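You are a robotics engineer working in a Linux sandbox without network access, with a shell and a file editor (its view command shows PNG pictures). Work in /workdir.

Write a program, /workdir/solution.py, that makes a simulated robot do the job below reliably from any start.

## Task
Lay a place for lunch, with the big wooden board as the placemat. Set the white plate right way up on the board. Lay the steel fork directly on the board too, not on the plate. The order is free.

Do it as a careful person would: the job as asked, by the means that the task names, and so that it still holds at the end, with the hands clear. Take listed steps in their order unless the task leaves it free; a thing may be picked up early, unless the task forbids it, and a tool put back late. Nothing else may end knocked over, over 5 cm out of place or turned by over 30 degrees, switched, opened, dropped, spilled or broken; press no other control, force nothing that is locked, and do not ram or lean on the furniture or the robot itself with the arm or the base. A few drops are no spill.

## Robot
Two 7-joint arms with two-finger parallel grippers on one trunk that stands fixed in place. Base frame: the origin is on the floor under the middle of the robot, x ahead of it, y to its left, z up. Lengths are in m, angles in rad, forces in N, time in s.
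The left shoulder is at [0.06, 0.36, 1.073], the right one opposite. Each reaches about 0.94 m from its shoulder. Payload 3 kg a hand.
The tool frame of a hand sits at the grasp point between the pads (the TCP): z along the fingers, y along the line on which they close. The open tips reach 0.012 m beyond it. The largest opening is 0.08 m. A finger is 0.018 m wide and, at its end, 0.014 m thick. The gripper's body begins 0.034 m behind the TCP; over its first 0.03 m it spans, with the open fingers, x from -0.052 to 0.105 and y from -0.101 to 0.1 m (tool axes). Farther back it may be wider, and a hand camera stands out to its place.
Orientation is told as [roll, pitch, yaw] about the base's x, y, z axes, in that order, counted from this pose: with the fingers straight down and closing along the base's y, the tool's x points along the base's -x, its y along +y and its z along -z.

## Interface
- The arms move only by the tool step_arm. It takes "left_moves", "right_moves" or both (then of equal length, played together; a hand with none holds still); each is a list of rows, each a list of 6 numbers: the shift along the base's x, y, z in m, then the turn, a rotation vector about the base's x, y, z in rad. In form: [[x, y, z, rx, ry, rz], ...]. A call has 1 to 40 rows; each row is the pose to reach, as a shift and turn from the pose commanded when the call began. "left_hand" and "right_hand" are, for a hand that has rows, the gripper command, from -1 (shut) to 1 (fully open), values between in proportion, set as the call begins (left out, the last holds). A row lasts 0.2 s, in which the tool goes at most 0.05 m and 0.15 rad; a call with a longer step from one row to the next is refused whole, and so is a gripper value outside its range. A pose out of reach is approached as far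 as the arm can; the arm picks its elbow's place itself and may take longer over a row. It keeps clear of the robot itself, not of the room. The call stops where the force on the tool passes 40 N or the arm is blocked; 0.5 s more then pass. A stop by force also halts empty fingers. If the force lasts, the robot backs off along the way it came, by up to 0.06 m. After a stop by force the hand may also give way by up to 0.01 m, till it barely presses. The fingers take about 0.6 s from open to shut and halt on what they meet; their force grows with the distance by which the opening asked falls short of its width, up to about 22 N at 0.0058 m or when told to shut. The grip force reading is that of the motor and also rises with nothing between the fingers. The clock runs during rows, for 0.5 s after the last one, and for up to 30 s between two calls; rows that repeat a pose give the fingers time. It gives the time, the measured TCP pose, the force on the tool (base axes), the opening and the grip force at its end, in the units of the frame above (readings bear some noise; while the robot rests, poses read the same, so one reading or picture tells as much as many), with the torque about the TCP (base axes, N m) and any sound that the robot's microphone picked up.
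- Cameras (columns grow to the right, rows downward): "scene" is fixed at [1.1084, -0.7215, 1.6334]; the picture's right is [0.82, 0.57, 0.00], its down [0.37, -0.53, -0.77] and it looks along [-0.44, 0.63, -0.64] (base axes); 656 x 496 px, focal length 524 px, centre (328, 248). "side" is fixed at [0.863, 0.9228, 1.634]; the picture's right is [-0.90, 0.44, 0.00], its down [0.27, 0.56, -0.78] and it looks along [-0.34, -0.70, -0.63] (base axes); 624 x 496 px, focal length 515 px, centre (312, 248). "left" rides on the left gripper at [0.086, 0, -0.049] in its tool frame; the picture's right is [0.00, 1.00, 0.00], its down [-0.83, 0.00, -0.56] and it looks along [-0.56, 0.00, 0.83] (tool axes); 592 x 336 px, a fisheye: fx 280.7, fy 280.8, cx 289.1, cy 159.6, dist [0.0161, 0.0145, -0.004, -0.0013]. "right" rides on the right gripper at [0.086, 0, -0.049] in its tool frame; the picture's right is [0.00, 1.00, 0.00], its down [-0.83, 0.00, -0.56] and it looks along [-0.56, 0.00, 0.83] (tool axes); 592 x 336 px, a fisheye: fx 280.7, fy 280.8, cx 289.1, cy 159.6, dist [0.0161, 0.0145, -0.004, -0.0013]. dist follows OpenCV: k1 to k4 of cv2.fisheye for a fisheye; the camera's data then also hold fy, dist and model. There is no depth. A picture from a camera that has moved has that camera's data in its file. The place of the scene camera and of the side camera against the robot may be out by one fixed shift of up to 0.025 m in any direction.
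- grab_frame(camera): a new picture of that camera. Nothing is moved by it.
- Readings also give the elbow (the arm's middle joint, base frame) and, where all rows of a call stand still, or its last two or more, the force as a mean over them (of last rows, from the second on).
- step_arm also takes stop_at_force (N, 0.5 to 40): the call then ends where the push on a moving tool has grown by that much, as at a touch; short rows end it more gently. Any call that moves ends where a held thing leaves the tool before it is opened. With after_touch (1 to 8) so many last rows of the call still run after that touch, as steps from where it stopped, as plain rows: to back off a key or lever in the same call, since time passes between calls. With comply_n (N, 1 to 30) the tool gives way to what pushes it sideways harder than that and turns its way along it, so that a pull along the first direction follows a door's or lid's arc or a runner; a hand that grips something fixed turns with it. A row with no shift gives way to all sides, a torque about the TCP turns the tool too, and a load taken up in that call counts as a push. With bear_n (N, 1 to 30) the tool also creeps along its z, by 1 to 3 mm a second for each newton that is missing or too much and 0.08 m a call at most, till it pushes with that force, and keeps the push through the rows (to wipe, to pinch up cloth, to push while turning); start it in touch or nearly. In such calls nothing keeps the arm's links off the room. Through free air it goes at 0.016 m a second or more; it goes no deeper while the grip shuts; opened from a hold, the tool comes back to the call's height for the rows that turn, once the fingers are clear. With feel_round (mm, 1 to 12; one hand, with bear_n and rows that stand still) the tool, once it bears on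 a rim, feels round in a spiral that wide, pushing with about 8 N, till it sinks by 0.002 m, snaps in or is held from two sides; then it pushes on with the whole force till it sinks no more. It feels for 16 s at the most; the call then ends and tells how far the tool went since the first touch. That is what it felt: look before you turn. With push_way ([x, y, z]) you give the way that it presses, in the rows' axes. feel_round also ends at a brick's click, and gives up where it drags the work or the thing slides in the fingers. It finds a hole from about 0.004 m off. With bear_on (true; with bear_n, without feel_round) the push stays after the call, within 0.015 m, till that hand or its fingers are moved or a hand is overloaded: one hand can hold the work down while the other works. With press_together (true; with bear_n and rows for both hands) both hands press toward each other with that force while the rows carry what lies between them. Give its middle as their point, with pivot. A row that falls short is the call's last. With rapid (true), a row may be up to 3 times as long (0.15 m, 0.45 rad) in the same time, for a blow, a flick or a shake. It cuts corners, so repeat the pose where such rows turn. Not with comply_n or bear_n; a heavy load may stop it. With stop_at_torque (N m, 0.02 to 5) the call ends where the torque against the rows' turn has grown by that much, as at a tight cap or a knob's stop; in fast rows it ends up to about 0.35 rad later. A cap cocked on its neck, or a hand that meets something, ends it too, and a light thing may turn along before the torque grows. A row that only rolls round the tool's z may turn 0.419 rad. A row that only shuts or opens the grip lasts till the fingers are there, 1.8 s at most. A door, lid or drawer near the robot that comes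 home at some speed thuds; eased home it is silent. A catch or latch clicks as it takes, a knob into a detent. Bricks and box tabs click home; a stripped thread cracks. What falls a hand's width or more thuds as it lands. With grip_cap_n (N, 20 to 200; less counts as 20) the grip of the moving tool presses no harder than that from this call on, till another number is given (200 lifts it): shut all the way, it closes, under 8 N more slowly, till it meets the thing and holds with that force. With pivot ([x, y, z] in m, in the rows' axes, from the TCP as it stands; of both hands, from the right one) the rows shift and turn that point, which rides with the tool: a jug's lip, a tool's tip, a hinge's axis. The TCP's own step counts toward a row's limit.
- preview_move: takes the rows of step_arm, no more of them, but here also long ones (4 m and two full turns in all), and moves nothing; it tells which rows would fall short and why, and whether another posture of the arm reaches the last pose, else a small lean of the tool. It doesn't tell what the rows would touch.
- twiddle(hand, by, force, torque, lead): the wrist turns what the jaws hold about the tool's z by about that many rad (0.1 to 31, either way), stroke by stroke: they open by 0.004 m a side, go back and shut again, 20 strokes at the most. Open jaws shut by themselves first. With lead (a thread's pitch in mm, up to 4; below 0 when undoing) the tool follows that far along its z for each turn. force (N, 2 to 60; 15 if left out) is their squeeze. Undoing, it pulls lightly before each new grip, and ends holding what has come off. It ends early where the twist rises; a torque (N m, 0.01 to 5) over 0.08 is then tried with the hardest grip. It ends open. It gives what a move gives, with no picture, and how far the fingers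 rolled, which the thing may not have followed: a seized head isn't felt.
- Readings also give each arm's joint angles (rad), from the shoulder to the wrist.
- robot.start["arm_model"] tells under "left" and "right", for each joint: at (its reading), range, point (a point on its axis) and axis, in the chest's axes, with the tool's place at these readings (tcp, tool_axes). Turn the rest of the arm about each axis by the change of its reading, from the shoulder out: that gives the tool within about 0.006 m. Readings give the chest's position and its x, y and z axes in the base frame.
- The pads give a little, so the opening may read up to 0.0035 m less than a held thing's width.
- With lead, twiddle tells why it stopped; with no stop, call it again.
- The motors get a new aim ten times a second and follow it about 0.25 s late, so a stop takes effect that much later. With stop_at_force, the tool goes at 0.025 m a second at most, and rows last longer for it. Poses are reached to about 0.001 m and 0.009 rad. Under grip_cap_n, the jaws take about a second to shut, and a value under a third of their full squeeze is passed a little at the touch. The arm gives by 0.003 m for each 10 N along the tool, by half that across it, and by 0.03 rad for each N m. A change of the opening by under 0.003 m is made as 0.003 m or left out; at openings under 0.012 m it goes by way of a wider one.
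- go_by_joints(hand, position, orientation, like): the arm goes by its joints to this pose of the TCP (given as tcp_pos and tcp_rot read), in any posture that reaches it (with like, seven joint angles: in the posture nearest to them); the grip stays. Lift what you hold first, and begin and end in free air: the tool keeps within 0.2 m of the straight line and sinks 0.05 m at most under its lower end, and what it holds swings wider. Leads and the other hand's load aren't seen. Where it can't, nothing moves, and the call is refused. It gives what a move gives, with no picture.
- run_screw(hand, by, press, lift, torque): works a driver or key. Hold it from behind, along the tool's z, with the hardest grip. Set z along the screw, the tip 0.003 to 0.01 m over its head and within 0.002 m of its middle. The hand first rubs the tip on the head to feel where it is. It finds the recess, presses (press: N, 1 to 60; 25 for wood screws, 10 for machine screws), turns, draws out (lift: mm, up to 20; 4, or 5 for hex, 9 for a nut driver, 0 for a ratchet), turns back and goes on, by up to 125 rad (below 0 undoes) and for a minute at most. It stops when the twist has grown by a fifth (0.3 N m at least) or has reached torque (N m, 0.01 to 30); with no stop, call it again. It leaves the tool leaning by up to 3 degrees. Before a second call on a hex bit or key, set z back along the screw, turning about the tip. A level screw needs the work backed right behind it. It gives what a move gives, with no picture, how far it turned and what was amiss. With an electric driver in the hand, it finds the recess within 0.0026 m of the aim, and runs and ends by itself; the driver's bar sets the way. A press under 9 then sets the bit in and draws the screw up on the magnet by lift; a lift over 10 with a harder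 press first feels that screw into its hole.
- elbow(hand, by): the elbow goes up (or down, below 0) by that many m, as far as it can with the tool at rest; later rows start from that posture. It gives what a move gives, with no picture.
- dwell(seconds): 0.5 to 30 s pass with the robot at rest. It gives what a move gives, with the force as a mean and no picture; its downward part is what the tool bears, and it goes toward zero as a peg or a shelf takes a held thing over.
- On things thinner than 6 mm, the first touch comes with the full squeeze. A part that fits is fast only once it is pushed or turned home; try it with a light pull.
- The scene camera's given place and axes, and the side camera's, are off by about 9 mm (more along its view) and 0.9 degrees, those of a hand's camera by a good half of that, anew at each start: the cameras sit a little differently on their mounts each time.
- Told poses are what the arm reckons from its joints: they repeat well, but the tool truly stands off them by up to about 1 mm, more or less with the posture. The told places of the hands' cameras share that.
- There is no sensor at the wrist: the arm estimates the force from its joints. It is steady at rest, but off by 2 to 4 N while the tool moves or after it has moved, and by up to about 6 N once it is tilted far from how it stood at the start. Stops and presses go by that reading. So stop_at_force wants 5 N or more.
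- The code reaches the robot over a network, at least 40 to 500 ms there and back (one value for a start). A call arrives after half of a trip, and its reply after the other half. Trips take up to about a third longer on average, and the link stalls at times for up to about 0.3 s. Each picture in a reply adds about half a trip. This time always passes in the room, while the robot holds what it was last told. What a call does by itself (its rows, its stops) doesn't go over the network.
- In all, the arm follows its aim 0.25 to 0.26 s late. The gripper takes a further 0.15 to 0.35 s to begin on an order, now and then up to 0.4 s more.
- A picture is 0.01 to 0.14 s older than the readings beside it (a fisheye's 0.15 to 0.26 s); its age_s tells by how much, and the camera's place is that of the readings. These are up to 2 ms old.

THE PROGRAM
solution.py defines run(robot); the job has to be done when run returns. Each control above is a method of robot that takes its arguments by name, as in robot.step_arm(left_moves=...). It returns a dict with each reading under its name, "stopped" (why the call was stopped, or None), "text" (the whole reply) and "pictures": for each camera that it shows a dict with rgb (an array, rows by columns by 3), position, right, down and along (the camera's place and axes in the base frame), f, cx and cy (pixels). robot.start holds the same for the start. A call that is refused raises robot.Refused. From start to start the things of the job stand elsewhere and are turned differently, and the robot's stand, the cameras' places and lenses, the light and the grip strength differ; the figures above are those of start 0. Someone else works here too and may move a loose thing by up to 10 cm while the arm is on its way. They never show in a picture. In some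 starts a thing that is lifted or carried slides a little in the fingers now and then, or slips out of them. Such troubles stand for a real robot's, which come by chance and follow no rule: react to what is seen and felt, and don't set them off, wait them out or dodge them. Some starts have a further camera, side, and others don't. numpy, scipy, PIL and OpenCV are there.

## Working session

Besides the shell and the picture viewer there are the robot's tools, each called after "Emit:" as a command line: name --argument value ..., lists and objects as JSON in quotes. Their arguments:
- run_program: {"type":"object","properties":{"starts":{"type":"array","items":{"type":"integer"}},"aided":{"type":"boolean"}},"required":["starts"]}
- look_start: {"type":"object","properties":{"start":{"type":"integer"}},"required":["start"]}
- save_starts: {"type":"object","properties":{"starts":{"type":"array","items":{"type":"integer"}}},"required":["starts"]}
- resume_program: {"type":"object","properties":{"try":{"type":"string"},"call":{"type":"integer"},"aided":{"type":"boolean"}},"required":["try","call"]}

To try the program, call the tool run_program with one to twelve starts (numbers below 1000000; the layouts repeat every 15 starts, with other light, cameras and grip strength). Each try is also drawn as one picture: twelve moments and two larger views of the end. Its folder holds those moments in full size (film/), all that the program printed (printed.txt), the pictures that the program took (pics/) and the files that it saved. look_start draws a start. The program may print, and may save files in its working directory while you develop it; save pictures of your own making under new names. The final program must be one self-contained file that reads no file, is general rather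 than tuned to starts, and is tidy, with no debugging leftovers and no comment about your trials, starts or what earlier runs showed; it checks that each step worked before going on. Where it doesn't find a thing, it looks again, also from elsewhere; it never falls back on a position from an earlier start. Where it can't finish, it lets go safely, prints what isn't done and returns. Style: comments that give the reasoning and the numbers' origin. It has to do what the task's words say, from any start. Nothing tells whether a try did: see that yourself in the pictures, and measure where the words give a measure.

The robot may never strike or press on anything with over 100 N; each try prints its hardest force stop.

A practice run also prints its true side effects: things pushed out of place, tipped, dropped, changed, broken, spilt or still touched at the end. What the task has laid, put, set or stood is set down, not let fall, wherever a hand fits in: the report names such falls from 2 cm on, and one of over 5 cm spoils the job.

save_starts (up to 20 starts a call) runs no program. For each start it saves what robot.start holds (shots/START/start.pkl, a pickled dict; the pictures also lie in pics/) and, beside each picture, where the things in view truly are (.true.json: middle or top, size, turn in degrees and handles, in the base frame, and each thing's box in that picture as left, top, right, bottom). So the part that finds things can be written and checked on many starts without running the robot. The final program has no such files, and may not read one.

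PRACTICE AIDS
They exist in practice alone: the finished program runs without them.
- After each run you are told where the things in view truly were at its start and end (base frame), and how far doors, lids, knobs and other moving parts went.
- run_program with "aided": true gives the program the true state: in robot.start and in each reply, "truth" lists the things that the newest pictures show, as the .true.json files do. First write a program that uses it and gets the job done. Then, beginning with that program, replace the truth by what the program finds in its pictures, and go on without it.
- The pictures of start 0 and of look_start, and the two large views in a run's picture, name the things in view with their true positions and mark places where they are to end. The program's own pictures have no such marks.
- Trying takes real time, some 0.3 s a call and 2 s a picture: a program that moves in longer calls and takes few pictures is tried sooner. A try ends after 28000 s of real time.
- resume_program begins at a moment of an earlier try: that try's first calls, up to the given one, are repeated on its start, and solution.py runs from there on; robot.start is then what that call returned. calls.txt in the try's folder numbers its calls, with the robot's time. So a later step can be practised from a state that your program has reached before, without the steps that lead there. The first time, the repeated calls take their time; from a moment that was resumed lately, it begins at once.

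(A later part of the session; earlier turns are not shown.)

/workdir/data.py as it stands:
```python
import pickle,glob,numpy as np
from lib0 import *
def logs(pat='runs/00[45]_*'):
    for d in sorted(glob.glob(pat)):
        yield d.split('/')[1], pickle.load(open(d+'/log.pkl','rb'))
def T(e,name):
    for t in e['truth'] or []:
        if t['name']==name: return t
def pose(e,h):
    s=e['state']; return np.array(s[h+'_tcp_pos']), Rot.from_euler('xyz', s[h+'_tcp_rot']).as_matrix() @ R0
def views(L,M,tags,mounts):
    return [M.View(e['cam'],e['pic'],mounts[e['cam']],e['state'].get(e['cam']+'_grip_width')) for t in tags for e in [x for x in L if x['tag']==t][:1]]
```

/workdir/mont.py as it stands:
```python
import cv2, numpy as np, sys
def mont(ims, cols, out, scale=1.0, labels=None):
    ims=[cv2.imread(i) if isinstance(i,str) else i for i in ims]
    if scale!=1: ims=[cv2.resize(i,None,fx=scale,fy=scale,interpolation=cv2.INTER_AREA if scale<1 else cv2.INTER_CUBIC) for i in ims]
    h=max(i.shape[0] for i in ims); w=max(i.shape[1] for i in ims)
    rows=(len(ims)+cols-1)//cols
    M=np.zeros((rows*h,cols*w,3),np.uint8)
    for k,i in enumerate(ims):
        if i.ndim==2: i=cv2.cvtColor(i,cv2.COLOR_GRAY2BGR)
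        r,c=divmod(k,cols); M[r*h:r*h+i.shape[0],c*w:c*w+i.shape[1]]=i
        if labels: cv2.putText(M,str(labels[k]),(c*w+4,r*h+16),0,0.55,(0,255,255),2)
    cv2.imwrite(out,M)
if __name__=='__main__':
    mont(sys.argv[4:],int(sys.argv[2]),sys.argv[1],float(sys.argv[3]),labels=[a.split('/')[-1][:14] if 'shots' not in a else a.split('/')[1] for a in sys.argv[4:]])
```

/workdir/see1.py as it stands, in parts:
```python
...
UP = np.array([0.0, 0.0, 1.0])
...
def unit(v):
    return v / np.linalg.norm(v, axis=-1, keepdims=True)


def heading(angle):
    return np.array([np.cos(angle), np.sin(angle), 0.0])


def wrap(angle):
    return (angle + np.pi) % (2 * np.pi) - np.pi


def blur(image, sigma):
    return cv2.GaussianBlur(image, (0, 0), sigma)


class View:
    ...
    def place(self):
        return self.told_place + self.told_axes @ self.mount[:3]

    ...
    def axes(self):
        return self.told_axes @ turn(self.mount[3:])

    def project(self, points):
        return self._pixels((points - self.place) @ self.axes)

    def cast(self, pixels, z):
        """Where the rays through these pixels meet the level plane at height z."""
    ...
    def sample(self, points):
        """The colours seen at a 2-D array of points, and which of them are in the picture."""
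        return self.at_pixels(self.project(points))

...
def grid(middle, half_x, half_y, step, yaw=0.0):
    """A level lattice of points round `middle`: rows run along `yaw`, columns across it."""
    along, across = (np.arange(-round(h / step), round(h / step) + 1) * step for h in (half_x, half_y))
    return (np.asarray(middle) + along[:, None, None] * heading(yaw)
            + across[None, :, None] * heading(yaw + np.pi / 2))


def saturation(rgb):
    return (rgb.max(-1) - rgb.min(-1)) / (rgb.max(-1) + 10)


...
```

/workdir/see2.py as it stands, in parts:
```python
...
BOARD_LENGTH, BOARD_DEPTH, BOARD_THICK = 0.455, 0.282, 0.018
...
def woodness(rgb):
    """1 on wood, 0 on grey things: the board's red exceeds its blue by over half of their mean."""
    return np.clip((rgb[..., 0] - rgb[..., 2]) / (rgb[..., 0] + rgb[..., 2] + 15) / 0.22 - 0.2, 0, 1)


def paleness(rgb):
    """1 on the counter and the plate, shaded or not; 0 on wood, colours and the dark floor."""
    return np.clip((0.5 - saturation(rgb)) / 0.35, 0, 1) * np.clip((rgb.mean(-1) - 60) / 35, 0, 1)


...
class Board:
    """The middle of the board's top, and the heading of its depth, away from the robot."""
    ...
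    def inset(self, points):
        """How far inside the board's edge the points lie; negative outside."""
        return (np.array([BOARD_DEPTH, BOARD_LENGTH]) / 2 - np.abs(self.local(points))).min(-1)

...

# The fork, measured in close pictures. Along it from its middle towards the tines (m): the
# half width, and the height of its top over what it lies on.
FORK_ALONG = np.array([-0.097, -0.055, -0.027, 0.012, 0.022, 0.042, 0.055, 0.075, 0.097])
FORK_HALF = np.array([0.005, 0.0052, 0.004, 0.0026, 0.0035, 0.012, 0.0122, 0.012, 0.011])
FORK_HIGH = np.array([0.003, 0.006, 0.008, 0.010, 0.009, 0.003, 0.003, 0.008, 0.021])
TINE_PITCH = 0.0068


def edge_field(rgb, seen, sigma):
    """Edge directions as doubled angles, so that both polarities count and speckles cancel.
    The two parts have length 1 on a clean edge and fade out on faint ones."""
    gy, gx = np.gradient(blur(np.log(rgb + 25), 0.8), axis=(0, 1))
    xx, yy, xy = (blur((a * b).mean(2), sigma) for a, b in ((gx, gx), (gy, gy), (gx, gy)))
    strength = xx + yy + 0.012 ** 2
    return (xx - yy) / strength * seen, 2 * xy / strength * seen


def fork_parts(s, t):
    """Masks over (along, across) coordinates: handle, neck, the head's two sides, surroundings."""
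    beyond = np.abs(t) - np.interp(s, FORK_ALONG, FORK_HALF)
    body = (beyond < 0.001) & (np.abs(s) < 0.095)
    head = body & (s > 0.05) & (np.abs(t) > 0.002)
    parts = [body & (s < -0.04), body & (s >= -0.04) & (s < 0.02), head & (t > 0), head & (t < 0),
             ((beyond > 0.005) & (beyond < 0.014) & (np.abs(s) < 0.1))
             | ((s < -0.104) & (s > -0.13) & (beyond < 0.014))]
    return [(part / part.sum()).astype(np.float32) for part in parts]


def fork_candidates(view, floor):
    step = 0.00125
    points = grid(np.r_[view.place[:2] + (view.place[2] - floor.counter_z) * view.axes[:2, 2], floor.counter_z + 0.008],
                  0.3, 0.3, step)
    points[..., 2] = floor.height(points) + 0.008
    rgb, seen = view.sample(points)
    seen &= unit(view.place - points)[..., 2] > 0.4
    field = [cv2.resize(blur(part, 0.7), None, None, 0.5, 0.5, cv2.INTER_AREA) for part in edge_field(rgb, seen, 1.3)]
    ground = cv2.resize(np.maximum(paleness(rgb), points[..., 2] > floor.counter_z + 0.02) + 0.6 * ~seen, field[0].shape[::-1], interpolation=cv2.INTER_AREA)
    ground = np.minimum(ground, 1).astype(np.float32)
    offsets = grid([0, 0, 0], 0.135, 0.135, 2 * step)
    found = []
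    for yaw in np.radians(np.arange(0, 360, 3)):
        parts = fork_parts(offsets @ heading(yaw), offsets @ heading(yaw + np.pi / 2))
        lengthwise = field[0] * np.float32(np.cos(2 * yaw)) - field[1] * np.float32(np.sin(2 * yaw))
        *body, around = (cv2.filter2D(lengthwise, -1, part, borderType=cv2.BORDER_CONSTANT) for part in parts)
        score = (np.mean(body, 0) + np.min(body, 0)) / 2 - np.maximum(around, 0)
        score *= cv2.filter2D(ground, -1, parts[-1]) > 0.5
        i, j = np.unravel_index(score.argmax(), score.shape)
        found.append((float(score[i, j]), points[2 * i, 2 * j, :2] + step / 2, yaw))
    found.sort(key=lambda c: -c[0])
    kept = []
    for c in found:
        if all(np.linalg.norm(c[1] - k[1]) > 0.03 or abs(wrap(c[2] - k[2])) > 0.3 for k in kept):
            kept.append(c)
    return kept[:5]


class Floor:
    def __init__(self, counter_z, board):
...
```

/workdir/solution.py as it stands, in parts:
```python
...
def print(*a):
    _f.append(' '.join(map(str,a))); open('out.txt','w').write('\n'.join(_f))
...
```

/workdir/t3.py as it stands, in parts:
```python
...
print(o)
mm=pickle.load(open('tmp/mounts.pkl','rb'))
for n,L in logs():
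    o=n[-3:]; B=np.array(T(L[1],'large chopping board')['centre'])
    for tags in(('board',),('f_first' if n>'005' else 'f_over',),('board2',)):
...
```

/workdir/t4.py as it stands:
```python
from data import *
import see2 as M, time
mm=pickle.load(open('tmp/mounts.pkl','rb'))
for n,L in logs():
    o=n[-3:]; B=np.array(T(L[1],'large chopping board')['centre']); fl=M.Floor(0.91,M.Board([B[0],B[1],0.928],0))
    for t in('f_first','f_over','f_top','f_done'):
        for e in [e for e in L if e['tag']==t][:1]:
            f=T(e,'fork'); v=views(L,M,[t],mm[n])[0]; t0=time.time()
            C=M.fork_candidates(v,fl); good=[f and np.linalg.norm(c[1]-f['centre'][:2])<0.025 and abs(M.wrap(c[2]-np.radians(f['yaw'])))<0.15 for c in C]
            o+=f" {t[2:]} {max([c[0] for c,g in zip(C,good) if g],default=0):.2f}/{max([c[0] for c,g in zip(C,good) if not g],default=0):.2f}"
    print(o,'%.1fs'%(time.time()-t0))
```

View /workdir/tmp/a.png

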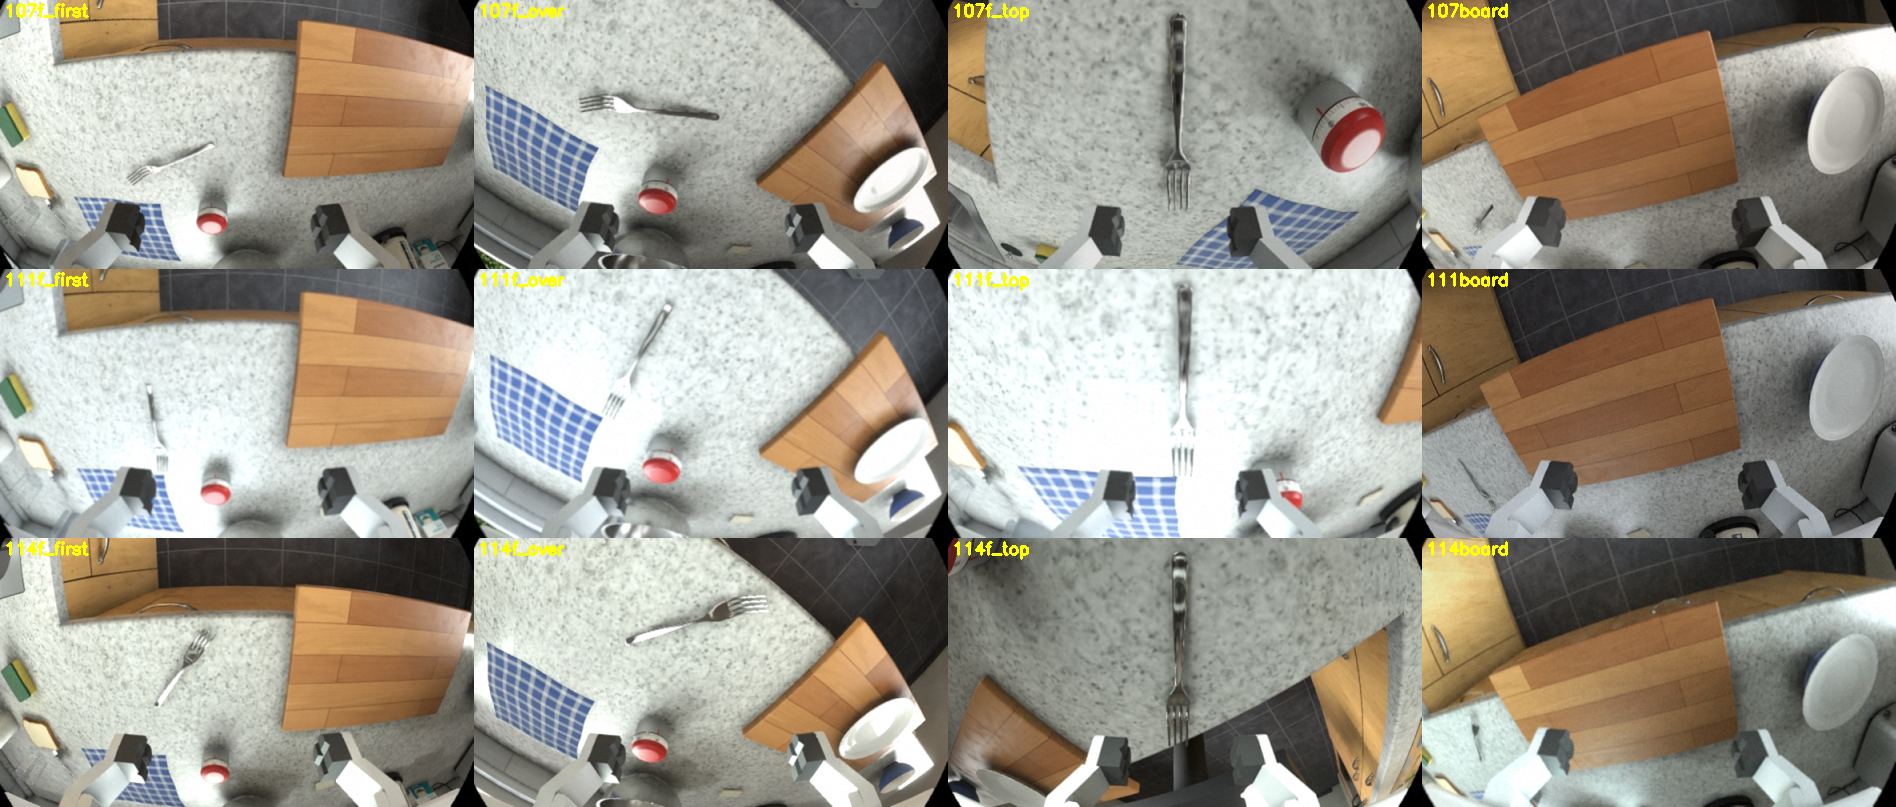

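```bash
cd /workdir && grep -l "LOST" runs/00[45]_*/out.txt runs/00[45]_*/printed.txt 2>/dev/null; python - <<'E'
import re
s=open('see2.py').read()
i=s.index('def fork_parts')
s=s[:i]+'''def fork_parts(s, t):
    """Masks over (along, across) coordinates: handle, neck, the head's two sides, surroundings."""
    beyond = np.abs(t) - np.interp(s, FORK_ALONG, FORK_HALF)
    body = (beyond < 0.001) & (np.abs(s) < 0.095)
    head = body & (s > 0.05) & (np.abs(t) > 0.002)
    parts = [body & (s < -0.04), body & (s >= -0.04) & (s < 0.02), head & (t > 0), head & (t < 0),
             ((beyond > 0.005) & (beyond < 0.014) & (np.abs(s) < 0.1))
             | ((s < -0.104) & (s > -0.13) & (beyond < 0.014))]
    return [(part / part.sum()).astype(np.float32) for part in parts]


def thin_steel(rgb):
    """Where an edge can be the fork's: inside the counter, or beside grey metal on wood. A median
    over 41 mm wipes the fork out and leaves the borders between surfaces."""
    ground = cv2.medianBlur(np.clip(rgb, 0, 255).astype(np.uint8), 33).astype(np.float32)
    counter = cv2.erode(np.uint8(paleness(ground) > 0.5), np.ones((9, 9)))
    wood = cv2.erode(np.uint8(woodness(ground) > 0.5), np.ones((9, 9)))
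    grey = cv2.dilate(np.uint8(saturation(blur(rgb, 1.0)) < 0.55 * saturation(ground)), np.ones((7, 7)))
    vivid = cv2.dilate(np.uint8(saturation(blur(rgb, 1.5)) > 0.4), np.ones((5, 5)))
    return (counter & ~vivid) | (wood & grey)


def fork_candidates(view, floor, debug=None):
    step = 0.00125
    points = grid(np.r_[view.place[:2] + (view.place[2] - floor.counter_z) * view.axes[:2, 2], floor.counter_z + 0.008],
                  0.3, 0.3, step)
    points[..., 2] = floor.height(points) + 0.008
    rgb, seen = view.sample(points)
    seen &= (unit(view.place - points)[..., 2] > 0.4) & (thin_steel(rgb) > 0)
    if debug is not None: debug += [points, rgb, seen]
    field = [cv2.resize(blur(part, 0.7), None, None, 0.5, 0.5, cv2.INTER_AREA) for part in edge_field(rgb, seen, 1.3)]
    offsets = grid([0, 0, 0], 0.135, 0.135, 2 * step)
    found = []
    for yaw in np.radians(np.arange(0, 360, 3)):
        parts = fork_parts(offsets @ heading(yaw), offsets @ heading(yaw + np.pi / 2))
        lengthwise = field[0] * np.float32(np.cos(2 * yaw)) - field[1] * np.float32(np.sin(2 * yaw))
        *body, around = (cv2.filter2D(lengthwise, -1, part, borderType=cv2.BORDER_CONSTANT) for part in parts)
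        score = (np.mean(body, 0) + np.min(body, 0)) / 2 - np.maximum(around, 0)
        i, j = np.unravel_index(score.argmax(), score.shape)
        found.append((float(score[i, j]), points[2 * i, 2 * j, :2] + step / 2, yaw))
    found.sort(key=lambda c: -c[0])
    kept = []
    for c in found:
        if all(np.linalg.norm(c[1] - k[1]) > 0.03 or abs(wrap(c[2] - k[2])) > 0.3 for k in kept):
            kept.append(c)
    return kept[:5]


class Floor:
    def __init__(self, counter_z, board):
        self.counter_z, self.board = counter_z, board

    def height(self, points):
        return self.counter_z + BOARD_THICK * np.clip(self.board.inset(points) / 0.01 + 1, 0, 1)
'''
open('see2.py','w').write(s)
E
python t4.py
```

```text
runs/005_start106/out.txt
runs/005_start107/out.txt
runs/005_start110/out.txt
runs/005_start112/out.txt
runs/004_start102/printed.txt
runs/004_start105/printed.txt
100 over 0.48/0.49 top 0.51/0.59 done 0.37/0.45 1.6s
101 over 0.65/0.44 top 0.57/0.50 done 0.49/0.44 1.6s
102 over 0.36/0.48 top 0.00/0.36 done 0.00/0.46 1.7s
103 over 0.48/0.41 top 0.48/0.39 done 0.48/0.38 1.6s
104 over 0.49/0.49 top 0.55/0.50 done 0.47/0.43 1.7s
105 over 0.58/0.49 top 0.55/0.53 done 0.66/0.50 1.6s
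106 first 0.56/0.54 over 0.54/0.54 top 0.50/0.44 done 0.55/0.43 1.6s
107 first 0.41/0.36 over 0.52/0.51 top 0.57/0.45 done 0.46/0.44 1.7s
108 first 0.42/0.54 over 0.00/0.42 top 0.65/0.43 done 0.46/0.45 1.7s
109 first 0.35/0.38 over 0.61/0.46 top 0.47/0.49 done 0.49/0.40 1.8s
110 first 0.52/0.35 over 0.52/0.45 top 0.31/0.47 done 0.45/0.40 1.6s
111 first 0.30/0.40 over 0.58/0.43 top 0.58/0.56 done 0.42/0.44 1.7s
112 first 0.46/0.35 over 0.53/0.43 top 0.54/0.46 done 0.39/0.44 1.8s
113 first 0.32/0.44 over 0.47/0.51 top 0.00/0.36 done 0.35/0.24 1.7s
114 first 0.35/0.47 over 0.53/0.44 top 0.44/0.47 done 0.41/0.41 1.7s
115 first 0.48/0.63 over 0.50/0.51 top 0.62/0.49 done 0.53/0.46 1.7s
116 first 0.70/0.44 over 0.60/0.46 top 0.53/0.48 done 0.38/0.41 1.7s
117 first 0.33/0.46 over 0.47/0.53 top 0.00/0.33 done 0.00/0.26 1.8s
```

```bash
cd /workdir && cat > t5.py <<'E'
from data import *
import see2 as M, cv2, sys
from mont import mont
mm=pickle.load(open('tmp/mounts.pkl','rb')); ims=[]; lab=[]
for n,L in logs():
    for k,t in [a.split(':') for a in sys.argv[1:]]:
        if n[-3:]!=k: continue
        v=views(L,M,[t],mm[n])[0]; B=np.array(T(L[1],'large chopping board')['centre']); fl=M.Floor(0.91,M.Board([B[0],B[1],0.928],0))
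        d=[]; C=M.fork_candidates(v,fl,d); pts,rgb,seen=d
        im=np.clip(rgb*(0.6+0.4*seen[...,None]),0,255).astype(np.uint8)[...,::-1].copy()
        for c in C[:3]:
            q=[((c[1]+s*M.heading(c[2])[:2]-pts[0,0,:2])/0.00125)[::-1].astype(int) for s in(-0.097,0.097)]
            cv2.arrowedLine(im,tuple(q[0]),tuple(q[1]),(0,0,255),1); cv2.putText(im,'%.2f'%c[0],tuple(q[0]),0,0.4,(0,255,0))
        ims+=[im]; lab+=[k+t]
mont(ims,4,'tmp/a.png',1,lab)
E
python t5.py 102:f_over 102:f_top 102:f_done 108:f_over 113:f_top 117:f_top 117:f_done 115:f_first
```

```text
(no output)
```

View /workdir/tmp/a.png

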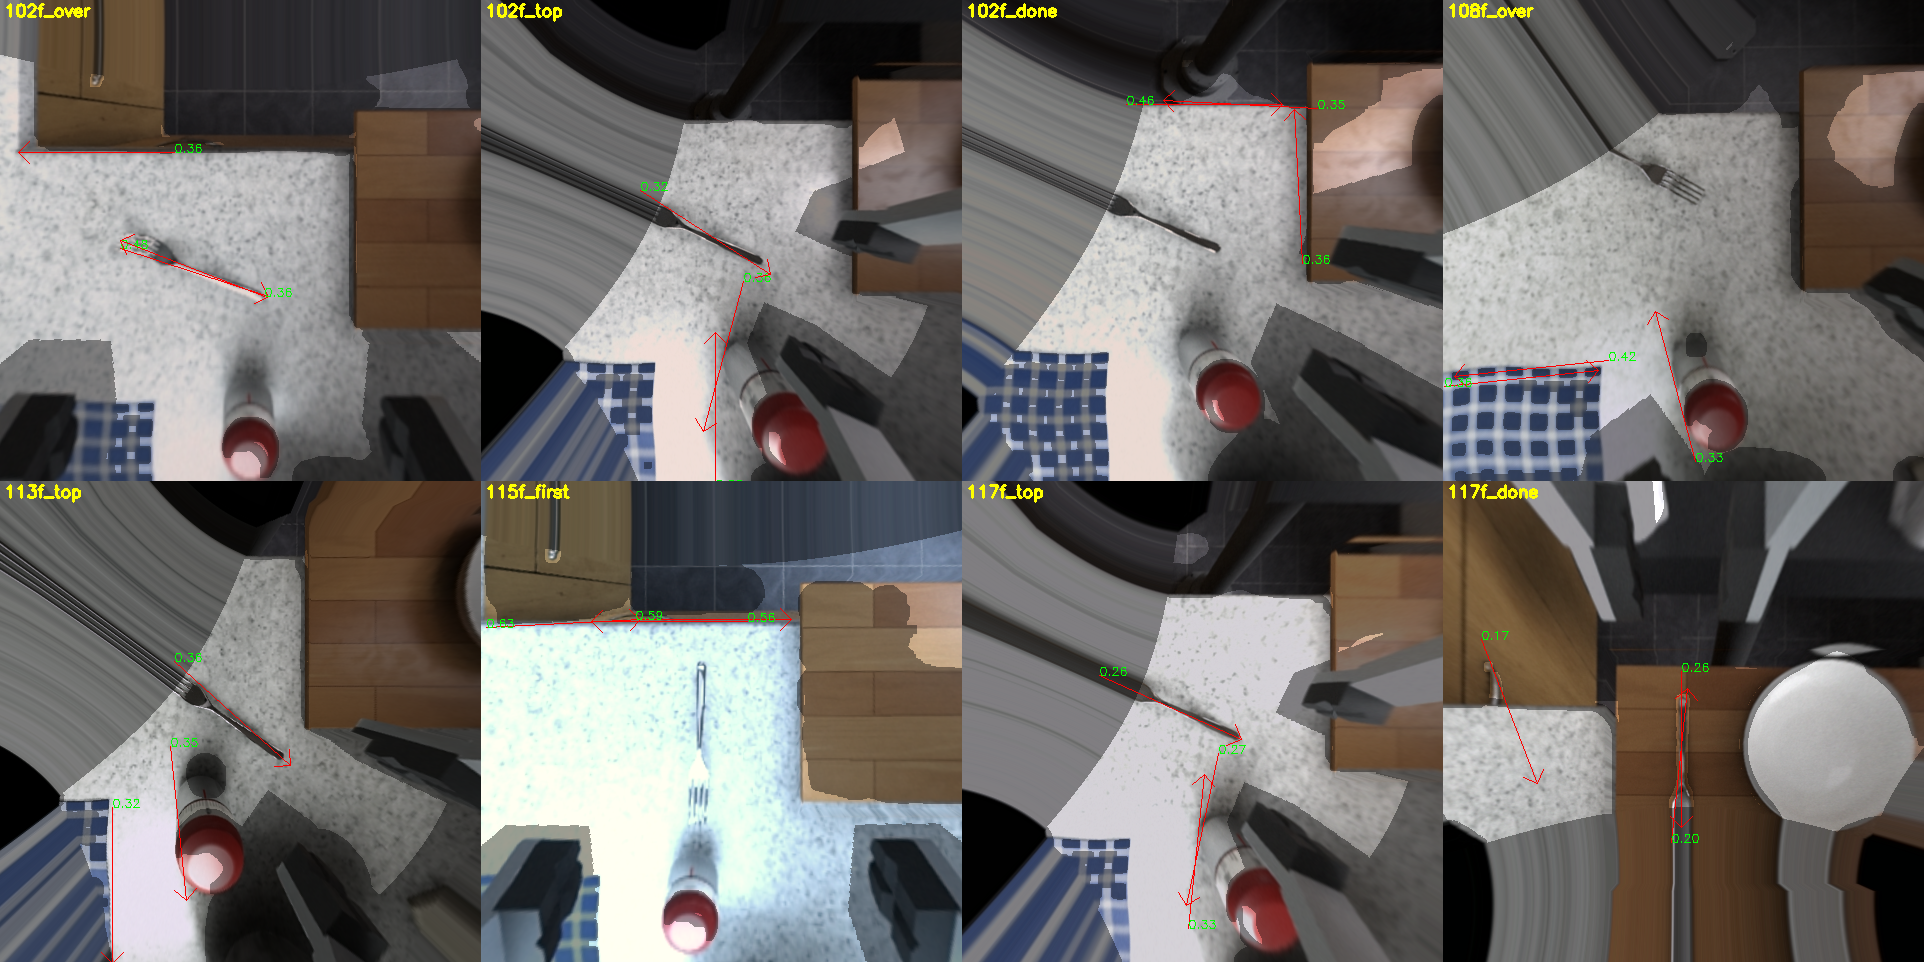

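```bash
cd /workdir && cat > t7.py <<'E'
# mean rectified fork (edge energy) using the truth, to check the outline model
from data import *
import see2 as M, cv2
from mont import mont
mm=pickle.load(open('tmp/mounts.pkl','rb')); ims=[]; acc=0
for n,L in logs():
    for t in('f_top','f_over'):
        e=[e for e in L if e['tag']==t][0]; f=T(e,'fork')
        v=views(L,M,[t],mm[n])[0]; yaw=np.radians(f['yaw'])
        p=M.grid(np.r_[f['centre'][:2],0.91],0.115,0.022,0.0004,yaw); s=(p-p[287,55])@M.heading(yaw)
        p[...,2]+=np.interp(s,M.FORK_ALONG,M.FORK_HIGH)
        rgb,seen=v.sample(p); im=np.clip(rgb*(0.6+0.4*seen[...,None]),0,255).astype(np.uint8)[...,::-1].copy()
        for sg in(-1,1):
            for a in np.arange(-0.097,0.098,0.004):
                cv2.circle(im,(int(round(55+sg*np.interp(a,M.FORK_ALONG,M.FORK_HALF)/0.0004)),int(round(287+a/0.0004))),0,(0,0,255))
        ims.append(im)
mont(ims,18,'tmp/a.png')
E
python t7.py
```

```text
(no output)
```

View /workdir/tmp/a.png

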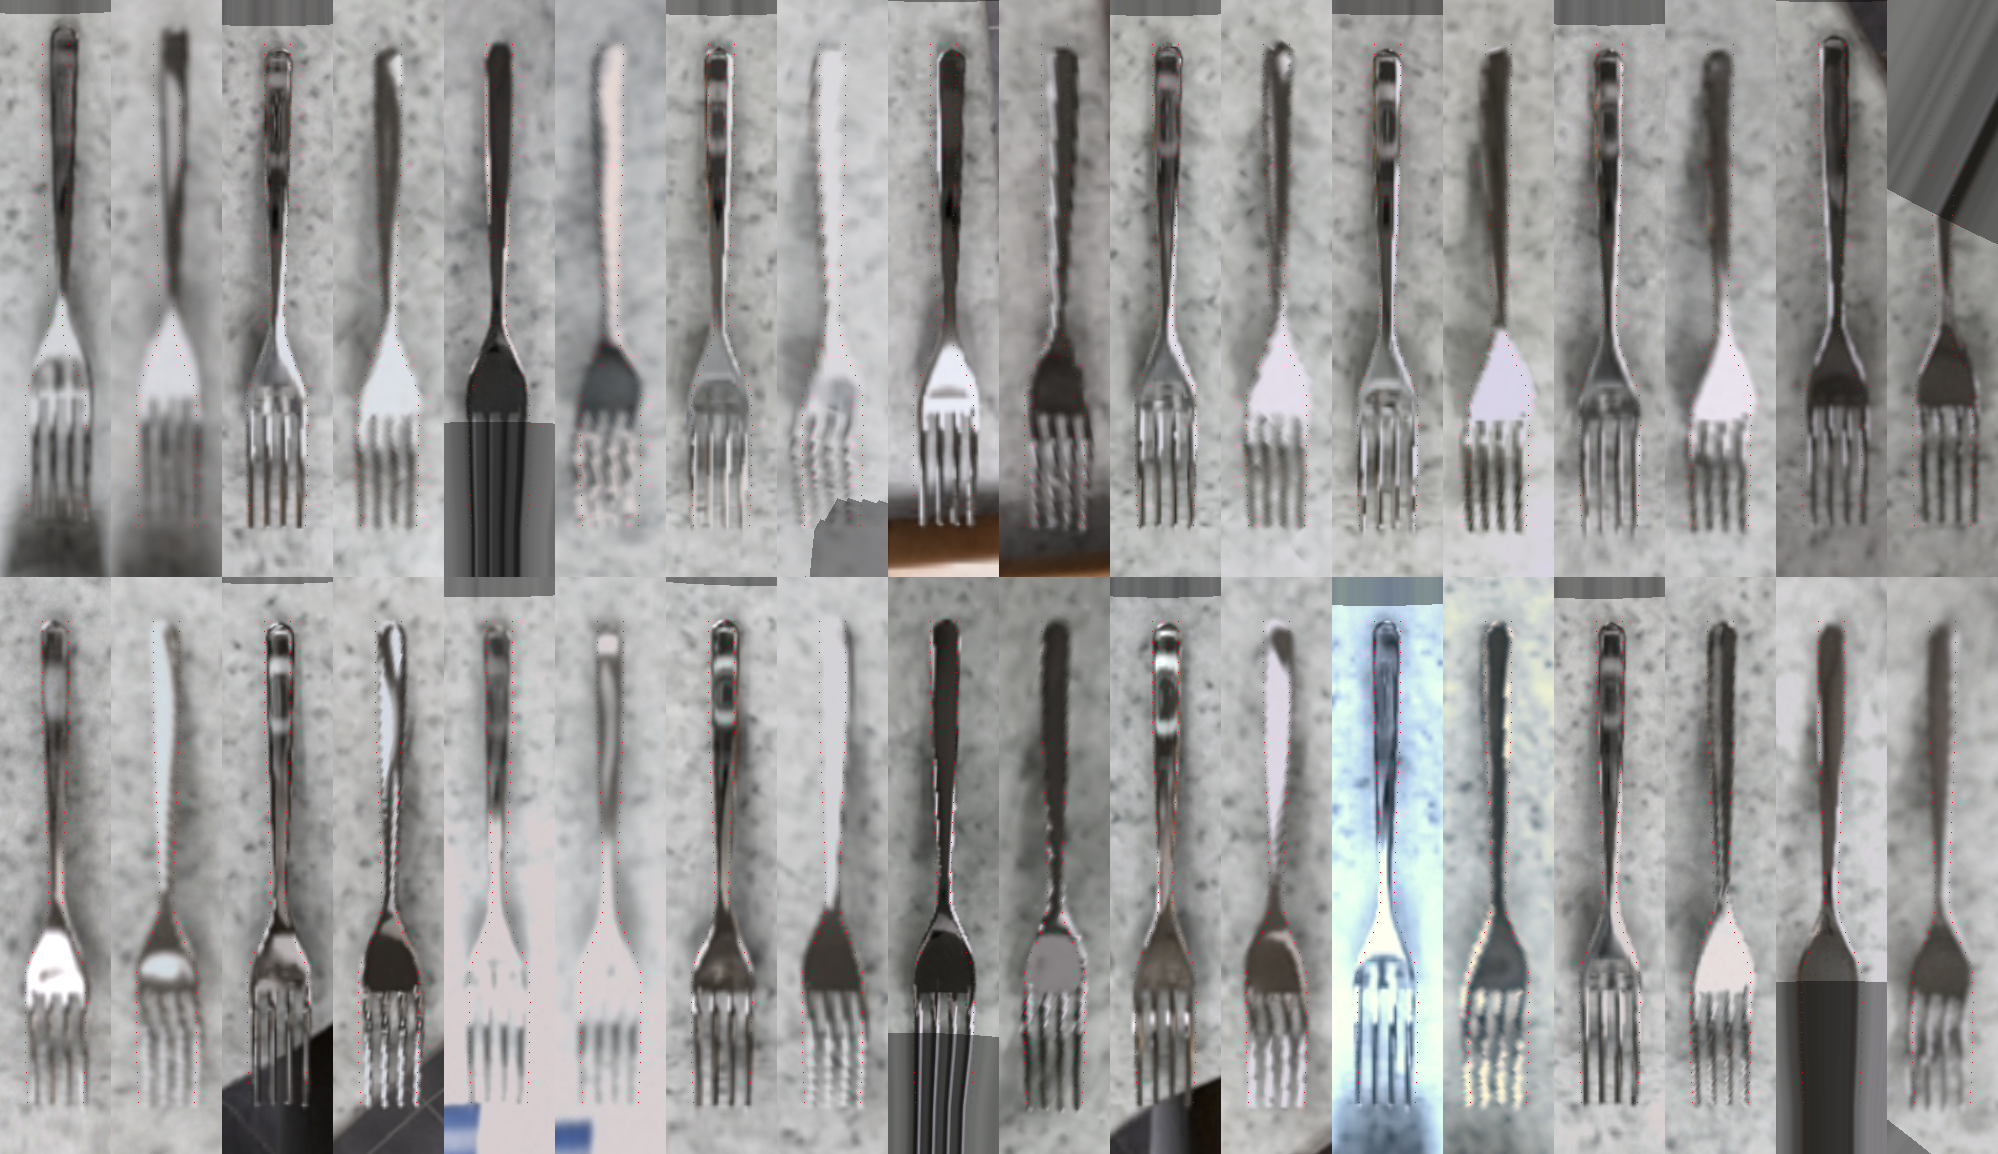

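```bash
cd /workdir && python - <<'E'
s=open('see2.py').read()
i=s.index('# The fork, measured')
s=s[:i]+'''# The fork, measured in close pictures. Along it from its middle towards the tines (m): the
# half width, and the height of its top over what it lies on.
FORK_ALONG = np.array([-0.097, -0.055, -0.027, 0.012, 0.022, 0.042, 0.055, 0.075, 0.097])
FORK_HALF = np.array([0.005, 0.0052, 0.004, 0.0026, 0.0035, 0.012, 0.0122, 0.012, 0.011])
FORK_HIGH = np.array([0.003, 0.006, 0.008, 0.010, 0.009, 0.003, 0.003, 0.008, 0.021])


class Fork:
    """The fork's middle on what it lies on, and the heading of its tines."""

    def __init__(self, middle, yaw, score=0.0):
        self.middle, self.yaw, self.score = np.array(middle, float), wrap(yaw), score

    def at(self, along, across=0.0, height=0.0):
        along, across, height = np.broadcast_arrays(along, across, height)
        return (self.middle + along[..., None] * heading(self.yaw)
                + across[..., None] * heading(self.yaw + np.pi / 2) + height[..., None] * UP)


def edge_field(rgb, seen, sigma, faint):
    """Edge directions as doubled angles from the columns' direction, so that both polarities count
    and speckles cancel. The two parts have length 1 on a clean edge and fade out on faint ones."""
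    gy, gx = np.gradient(blur(np.log(rgb + 25), 0.7), axis=(0, 1))
    xx, yy, xy = (blur((a * b).mean(2), sigma) for a, b in ((gx, gx), (gy, gy), (gx, gy)))
    return np.dstack([xx - yy, 2 * xy]) * (seen / (xx + yy + faint ** 2))[..., None]


def thin_steel(rgb):
    """Where an edge can be the fork's: inside the counter, or beside grey metal on wood. A median
    over 41 mm wipes the fork out and leaves the borders between surfaces."""
    ground = cv2.medianBlur(np.clip(rgb, 0, 255).astype(np.uint8), 33).astype(np.float32)
    border = cv2.morphologyEx(np.log(ground + 25), cv2.MORPH_GRADIENT, np.ones((11, 11))).max(2) > 0.25
    vivid = cv2.blur(np.float32(saturation(blur(rgb, 1.5)) > 0.35), (11, 11)) > 0.15
    grey = cv2.dilate(np.uint8(saturation(blur(rgb, 1.0)) < 0.6 * saturation(ground)), np.ones((7, 7)))
    return ~border & np.where(woodness(ground) > 0.5, grey > 0, (paleness(ground) > 0.5) & ~vivid)


def fork_candidates(view, ground, debug=None):
    """Up to four lone, fork-long streaks of lengthwise edges."""
    step = 0.00125
    points = grid(view.cast(view.centre, ground.counter_z), 0.3, 0.3, step)
    points[..., 2] = ground.height(points) + 0.008
    rgb, seen = view.sample(points)
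    seen &= (unit(view.place - points)[..., 2] > 0.4) & thin_steel(rgb)
    if debug is not None: debug += [points, rgb, seen]
    field = cv2.resize(edge_field(rgb, seen, 1.5, 0.012), None, None, 0.5, 0.5, cv2.INTER_AREA)
    offsets = grid([0, 0, 0], 0.13, 0.13, 2 * step)
    found = []
    for yaw in np.radians(np.arange(0, 180, 3)):
        along, across = np.abs(offsets @ heading(yaw)), np.abs(offsets @ heading(yaw + np.pi / 2))
        streak = (along < 0.095) & (across < 0.006)
        around = (along < 0.13) & (across < 0.022) & ((along > 0.105) | (across > 0.014))
        lengthwise = field @ np.float32([np.cos(2 * yaw), -np.sin(2 * yaw)])
        score = cv2.filter2D(lengthwise, -1, streak / streak.sum() - around / around.sum(),
                             borderType=cv2.BORDER_CONSTANT)
        for _ in range(2):
            i, j = np.unravel_index(score.argmax(), score.shape)
            found.append(Fork(points[2 * i, 2 * j] - 0.008 * UP, yaw, float(score[i, j])))
            cv2.circle(score, (int(j), int(i)), 25, -1.0, -1)
    kept = []
    for fork in sorted(found, key=lambda fork: -fork.score):
        if all(np.linalg.norm(fork.middle - other.middle) > 0.06 for other in kept):
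            kept.append(fork)
    return kept[:4]


def fork_lines():
    """Straight or gently bent lines (along, across) of the fork's edges, by part; the last part
    holds lines beside and beyond the fork, where it has none."""
    def side(start, end, sign, share=1.0):
        along = np.arange(start, end, 0.002)
        return along, sign * share * np.interp(along, FORK_ALONG, FORK_HALF)

    def line(start, end, across):
        along = np.arange(start, end, 0.003)
        return along, along * 0 + across

    return ([[side(*span, sign) for sign in (-1, 1)] for span in ((-0.095, -0.04), (-0.04, 0.018))]
            + [[side(0.022, 0.046, sign)] for sign in (-1, 1)]
            + [[side(0.058, 0.095, sign, share) for share in (0.4, 0.7, 1.0)] for sign in (-1, 1)]
            + [[line(*span, sign * across) for sign in (-1, 1) for *span, across in
                ((-0.12, -0.102, 0.004), (0.102, 0.12, 0.007), (-0.09, 0.015, 0.012), (0.05, 0.095, 0.018))]])


def fit_fork(view, fork, reach, swing):
    """The best fit of the fork's outline within `reach` along it and `swing` of its heading."""
    field = edge_field(view.rgb, view.clear > 0, 0.8, FAINT)
    best = Fork(fork.middle, fork.yaw, -1.0)
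    shifts = np.array(list(itertools.product(np.arange(-reach, reach + 1e-6, 0.002), np.arange(-0.006, 0.0061, 0.001))))
    for yaw in fork.yaw + np.arange(-swing, swing + 1e-6, 0.0125):
        turned = Fork(fork.middle, yaw)
        middles = turned.at(*shifts.T)
        parts = []
        for lines in fork_lines():
            values = []
            for along, across in lines:
                chain = turned.at(along, across, np.interp(along, FORK_ALONG, FORK_HIGH))
                way = np.gradient(view.project(chain), axis=0)
                angle = 2 * np.arctan2(way[:, 0], -way[:, 1])
                pixels = view.project(chain + (middles - turned.middle)[:, None]).astype(np.float32)
                values.append((cv2.remap(field, pixels, None, cv2.INTER_LINEAR)
                               * np.column_stack([np.cos(angle), np.sin(angle)])).sum(2))
            parts.append(np.concatenate(values, 1).mean(1))
        *body, around = parts
        score = (2 * np.mean(body, 0) + np.min(body, 0)) / 3 - np.maximum(around, 0)
        if score.max() > best.score:
            best = Fork(middles[score.argmax()], yaw, float(score.max()))
            best.parts = np.array(parts)[:, score.argmax()]
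    return best
FAINT = 0.02

class Floor:
    def __init__(self, counter_z, board):
        self.counter_z, self.board = counter_z, board

    def height(self, points):
        return self.counter_z + BOARD_THICK * np.clip(self.board.inset(points) / 0.01 + 1, 0, 1)
'''
open('see2.py','w').write(s)
E
cat > t4.py <<'E'
from data import *
import see2 as M, time, sys
mm=pickle.load(open('tmp/mounts.pkl','rb'))
if len(sys.argv)>1: M.FAINT=float(sys.argv[1])
for n,L in logs():
    o=n[-3:]; B=np.array(T(L[1],'large chopping board')['centre']); fl=M.Floor(0.91,M.Board([B[0],B[1],0.928],0))
    for t in('f_first','f_over','f_top','f_done'):
        for e in [e for e in L if e['tag']==t][:1]:
            f=T(e,'fork'); v=views(L,M,[t],mm[n])[0]; t0=time.time()
            C=M.fork_candidates(v,fl); F=[M.fit_fork(v,M.Fork(c.middle,c.yaw+d),0.03,0.05) for c in C for d in(0,np.pi)]
            good=[f and np.linalg.norm(c.middle[:2]-f['centre'][:2])<0.012 and abs(M.wrap(c.yaw-np.radians(f['yaw'])))<0.1 for c in F]
            o+=f" | {t[2:5]} #{good.index(True)//2 if any(good) else '-'} {max([c.score for c,g in zip(F,good) if g],default=0):.2f}/{max([c.score for c,g in zip(F,good) if not g],default=0):.2f}"
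    print(o,'%.1fs'%(time.time()-t0))
E
python t4.py
```

```text
100 | ove #0 0.51/0.33 | top #0 0.60/0.31 | don #0 0.44/0.35 1.3s
101 | ove #0 0.69/0.35 | top #0 0.73/0.36 | don #0 0.65/0.36 1.4s
102 | ove #0 0.39/0.43 | top #0 0.34/0.26 | don #0 0.34/0.28 1.3s
103 | ove #0 0.39/0.39 | top #0 0.68/0.30 | don #0 0.67/0.39 1.3s
104 | ove #2 0.80/0.33 | top #0 0.47/0.33 | don #0 0.74/0.44 1.3s
105 | ove #0 0.64/0.39 | top #0 0.77/0.30 | don #0 0.75/0.40 1.3s
106 | fir #0 0.41/0.42 | ove #0 0.31/0.56 | top #0 0.73/0.30 | don #0 0.69/0.32 1.2s
107 | fir #0 0.40/0.39 | ove #0 0.52/0.56 | top #0 0.65/0.33 | don #2 0.60/0.28 1.3s
108 | fir #1 0.48/0.48 | ove #- 0.00/0.26 | top #0 0.66/0.25 | don #0 0.60/0.33 1.2s
109 | fir #0 0.43/0.35 | ove #0 0.43/0.40 | top #0 0.50/0.40 | don #0 0.61/0.39 1.2s
110 | fir #- 0.00/0.33 | ove #0 0.60/0.28 | top #- 0.00/0.26 | don #0 0.68/0.28 1.2s
111 | fir #- 0.00/0.32 | ove #0 0.48/0.35 | top #0 0.61/0.33 | don #0 0.58/0.35 1.2s
112 | fir #0 0.36/0.26 | ove #0 0.58/0.22 | top #0 0.64/0.27 | don #1 0.48/0.34 1.2s
113 | fir #0 0.28/0.46 | ove #0 0.50/0.42 | top #0 0.44/0.28 | don #- 0.00/0.42 1.2s
114 | fir #- 0.00/0.34 | ove #0 0.39/0.28 | top #0 0.55/0.23 | don #1 0.65/0.38 1.3s
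115 | fir #1 0.41/0.33 | ove #0 0.62/0.37 | top #0 0.69/0.33 | don #0 0.67/0.33 1.3s
116 | fir #0 0.69/0.38 | ove #0 0.65/0.33 | top #0 0.63/0.27 | don #0 0.65/0.33 1.3s
117 | fir #0 0.42/0.41 | ove #0 0.62/0.31 | top #0 0.33/0.24 | don #- 0.00/0.32 1.3s
```

```bash
cd /workdir && cat > t8.py <<'E'
from data import *
import see2 as M, time, sys
np.set_printoptions(precision=2)
mm=pickle.load(open('tmp/mounts.pkl','rb'))
for n,L in logs():
    for k,t in [a.split(':') for a in sys.argv[1:]]:
        if n[-3:]!=k: continue
        B=np.array(T(L[1],'large chopping board')['centre']); fl=M.Floor(0.91,M.Board([B[0],B[1],0.928],0))
        e=[e for e in L if e['tag']==t][0]; f=T(e,'fork'); v=views(L,M,[t],mm[n])[0]
        C=M.fork_candidates(v,fl); F=[M.fit_fork(v,M.Fork(c.middle,c.yaw+d),0.03,0.05) for c in C for d in(0,np.pi)]
        F.sort(key=lambda c:-c.score); tr=M.Fork(np.r_[f['centre'][:2],f['centre'][2]-0.011],np.radians(f['yaw']))
        print(k,t,[round(c.score,2) for c in C])
        for c in F[:2]+[M.fit_fork(v,tr,0.004,0.0125)]:
            d=c.middle-tr.middle; print('   %.2f'%c.score,c.parts,'ds %.0f dt %.0f dyaw %.0f'%(d@M.heading(tr.yaw)*1000,d@M.heading(tr.yaw+np.pi/2)*1000,np.degrees(M.wrap(c.yaw-tr.yaw))))
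E
python t8.py 106:f_over 107:f_over 113:f_first 110:f_first 114:f_first 102:f_over 103:f_over 111:f_first
```

```text
102 f_over [0.63, 0.5, 0.31, 0.3]
   0.43 [0.34 0.5  0.69 0.39 0.56 0.71 0.03] ds 10 dt 1 dyaw -175
   0.39 [0.69 0.84 0.83 0.7  0.33 0.31 0.13] ds -8 dt -0 dyaw 3
   0.45 [0.84 0.81 0.89 0.82 0.31 0.33 0.1 ] ds 2 dt -1 dyaw 1
103 f_over [0.58, 0.4, 0.31, 0.3]
   0.39 [0.68 0.75 0.79 0.42 0.47 0.36 0.12] ds 10 dt -2 dyaw 2
   0.39 [0.41 0.61 0.61 0.6  0.44 0.41 0.09] ds 10 dt -2 dyaw -175
   0.37 [0.68 0.74 0.84 0.31 0.52 0.41 0.12] ds 4 dt -2 dyaw 1
106 f_over [0.66, 0.48, 0.45, 0.43]
   0.56 [0.61 0.62 0.93 0.59 0.64 0.56 0.06] ds 3 dt 2 dyaw -174
   0.32 [ 0.2   0.4   0.45  0.54  0.25  0.5  -0.02] ds -147 dt -142 dyaw -30
   0.51 [0.74 0.84 0.95 0.6  0.73 0.85 0.22] ds 2 dt 2 dyaw -1
107 f_over [0.64, 0.44, 0.34, 0.32]
   0.56 [0.5  0.59 0.92 0.66 0.67 0.69 0.05] ds 4 dt 1 dyaw -175
   0.52 [0.78 0.79 0.97 0.63 0.67 0.7  0.19] ds 2 dt -0 dyaw 2
   0.60 [0.8  0.79 0.97 0.68 0.68 0.78 0.14] ds 2 dt 1 dyaw 0
110 f_first [0.6, 0.47, 0.25, 0.24]
   0.33 [ 0.39  0.73  0.54  0.29  0.25  0.19 -0.  ] ds -22 dt 7 dyaw 6
   0.32 [ 0.14  0.86  0.86  0.24  0.18  0.16 -0.  ] ds -42 dt 5 dyaw 6
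   0.60 [0.74 0.86 0.5  0.58 0.55 0.76 0.01] ds -2 dt 1 dyaw -1
111 f_first [0.45, 0.4, 0.29, 0.28]
   0.32 [0.09 0.33 0.91 0.38 0.59 0.36 0.  ] ds -74 dt -0 dyaw 6
   0.27 [0.11 0.42 0.35 0.45 0.52 0.61 0.04] ds 13 dt 8 dyaw -177
   0.12 [0.66 0.61 0.03 0.52 0.01 0.16 0.1 ] ds -2 dt -0 dyaw 1
113 f_first [0.6, 0.46, 0.46, 0.39]
   0.46 [0.39 0.67 0.81 0.53 0.4  0.37 0.01] ds -2 dt 2 dyaw -173
   0.28 [0.64 0.83 0.51 0.77 0.39 0.42 0.25] ds 2 dt -1 dyaw 5
   0.47 [0.72 0.84 0.66 0.74 0.47 0.62 0.13] ds -2 dt 1 dyaw 1
114 f_first [0.54, 0.39, 0.3, 0.27]
   0.34 [0.28 0.42 0.42 0.25 0.5  0.49 0.  ] ds 15 dt 7 dyaw -176
   0.26 [-0.01  0.14  0.63  0.51  0.69  0.4   0.  ] ds -79 dt -0 dyaw 4
   0.50 [0.67 0.85 0.91 0.81 0.5  0.58 0.15] ds -4 dt 0 dyaw -1
```

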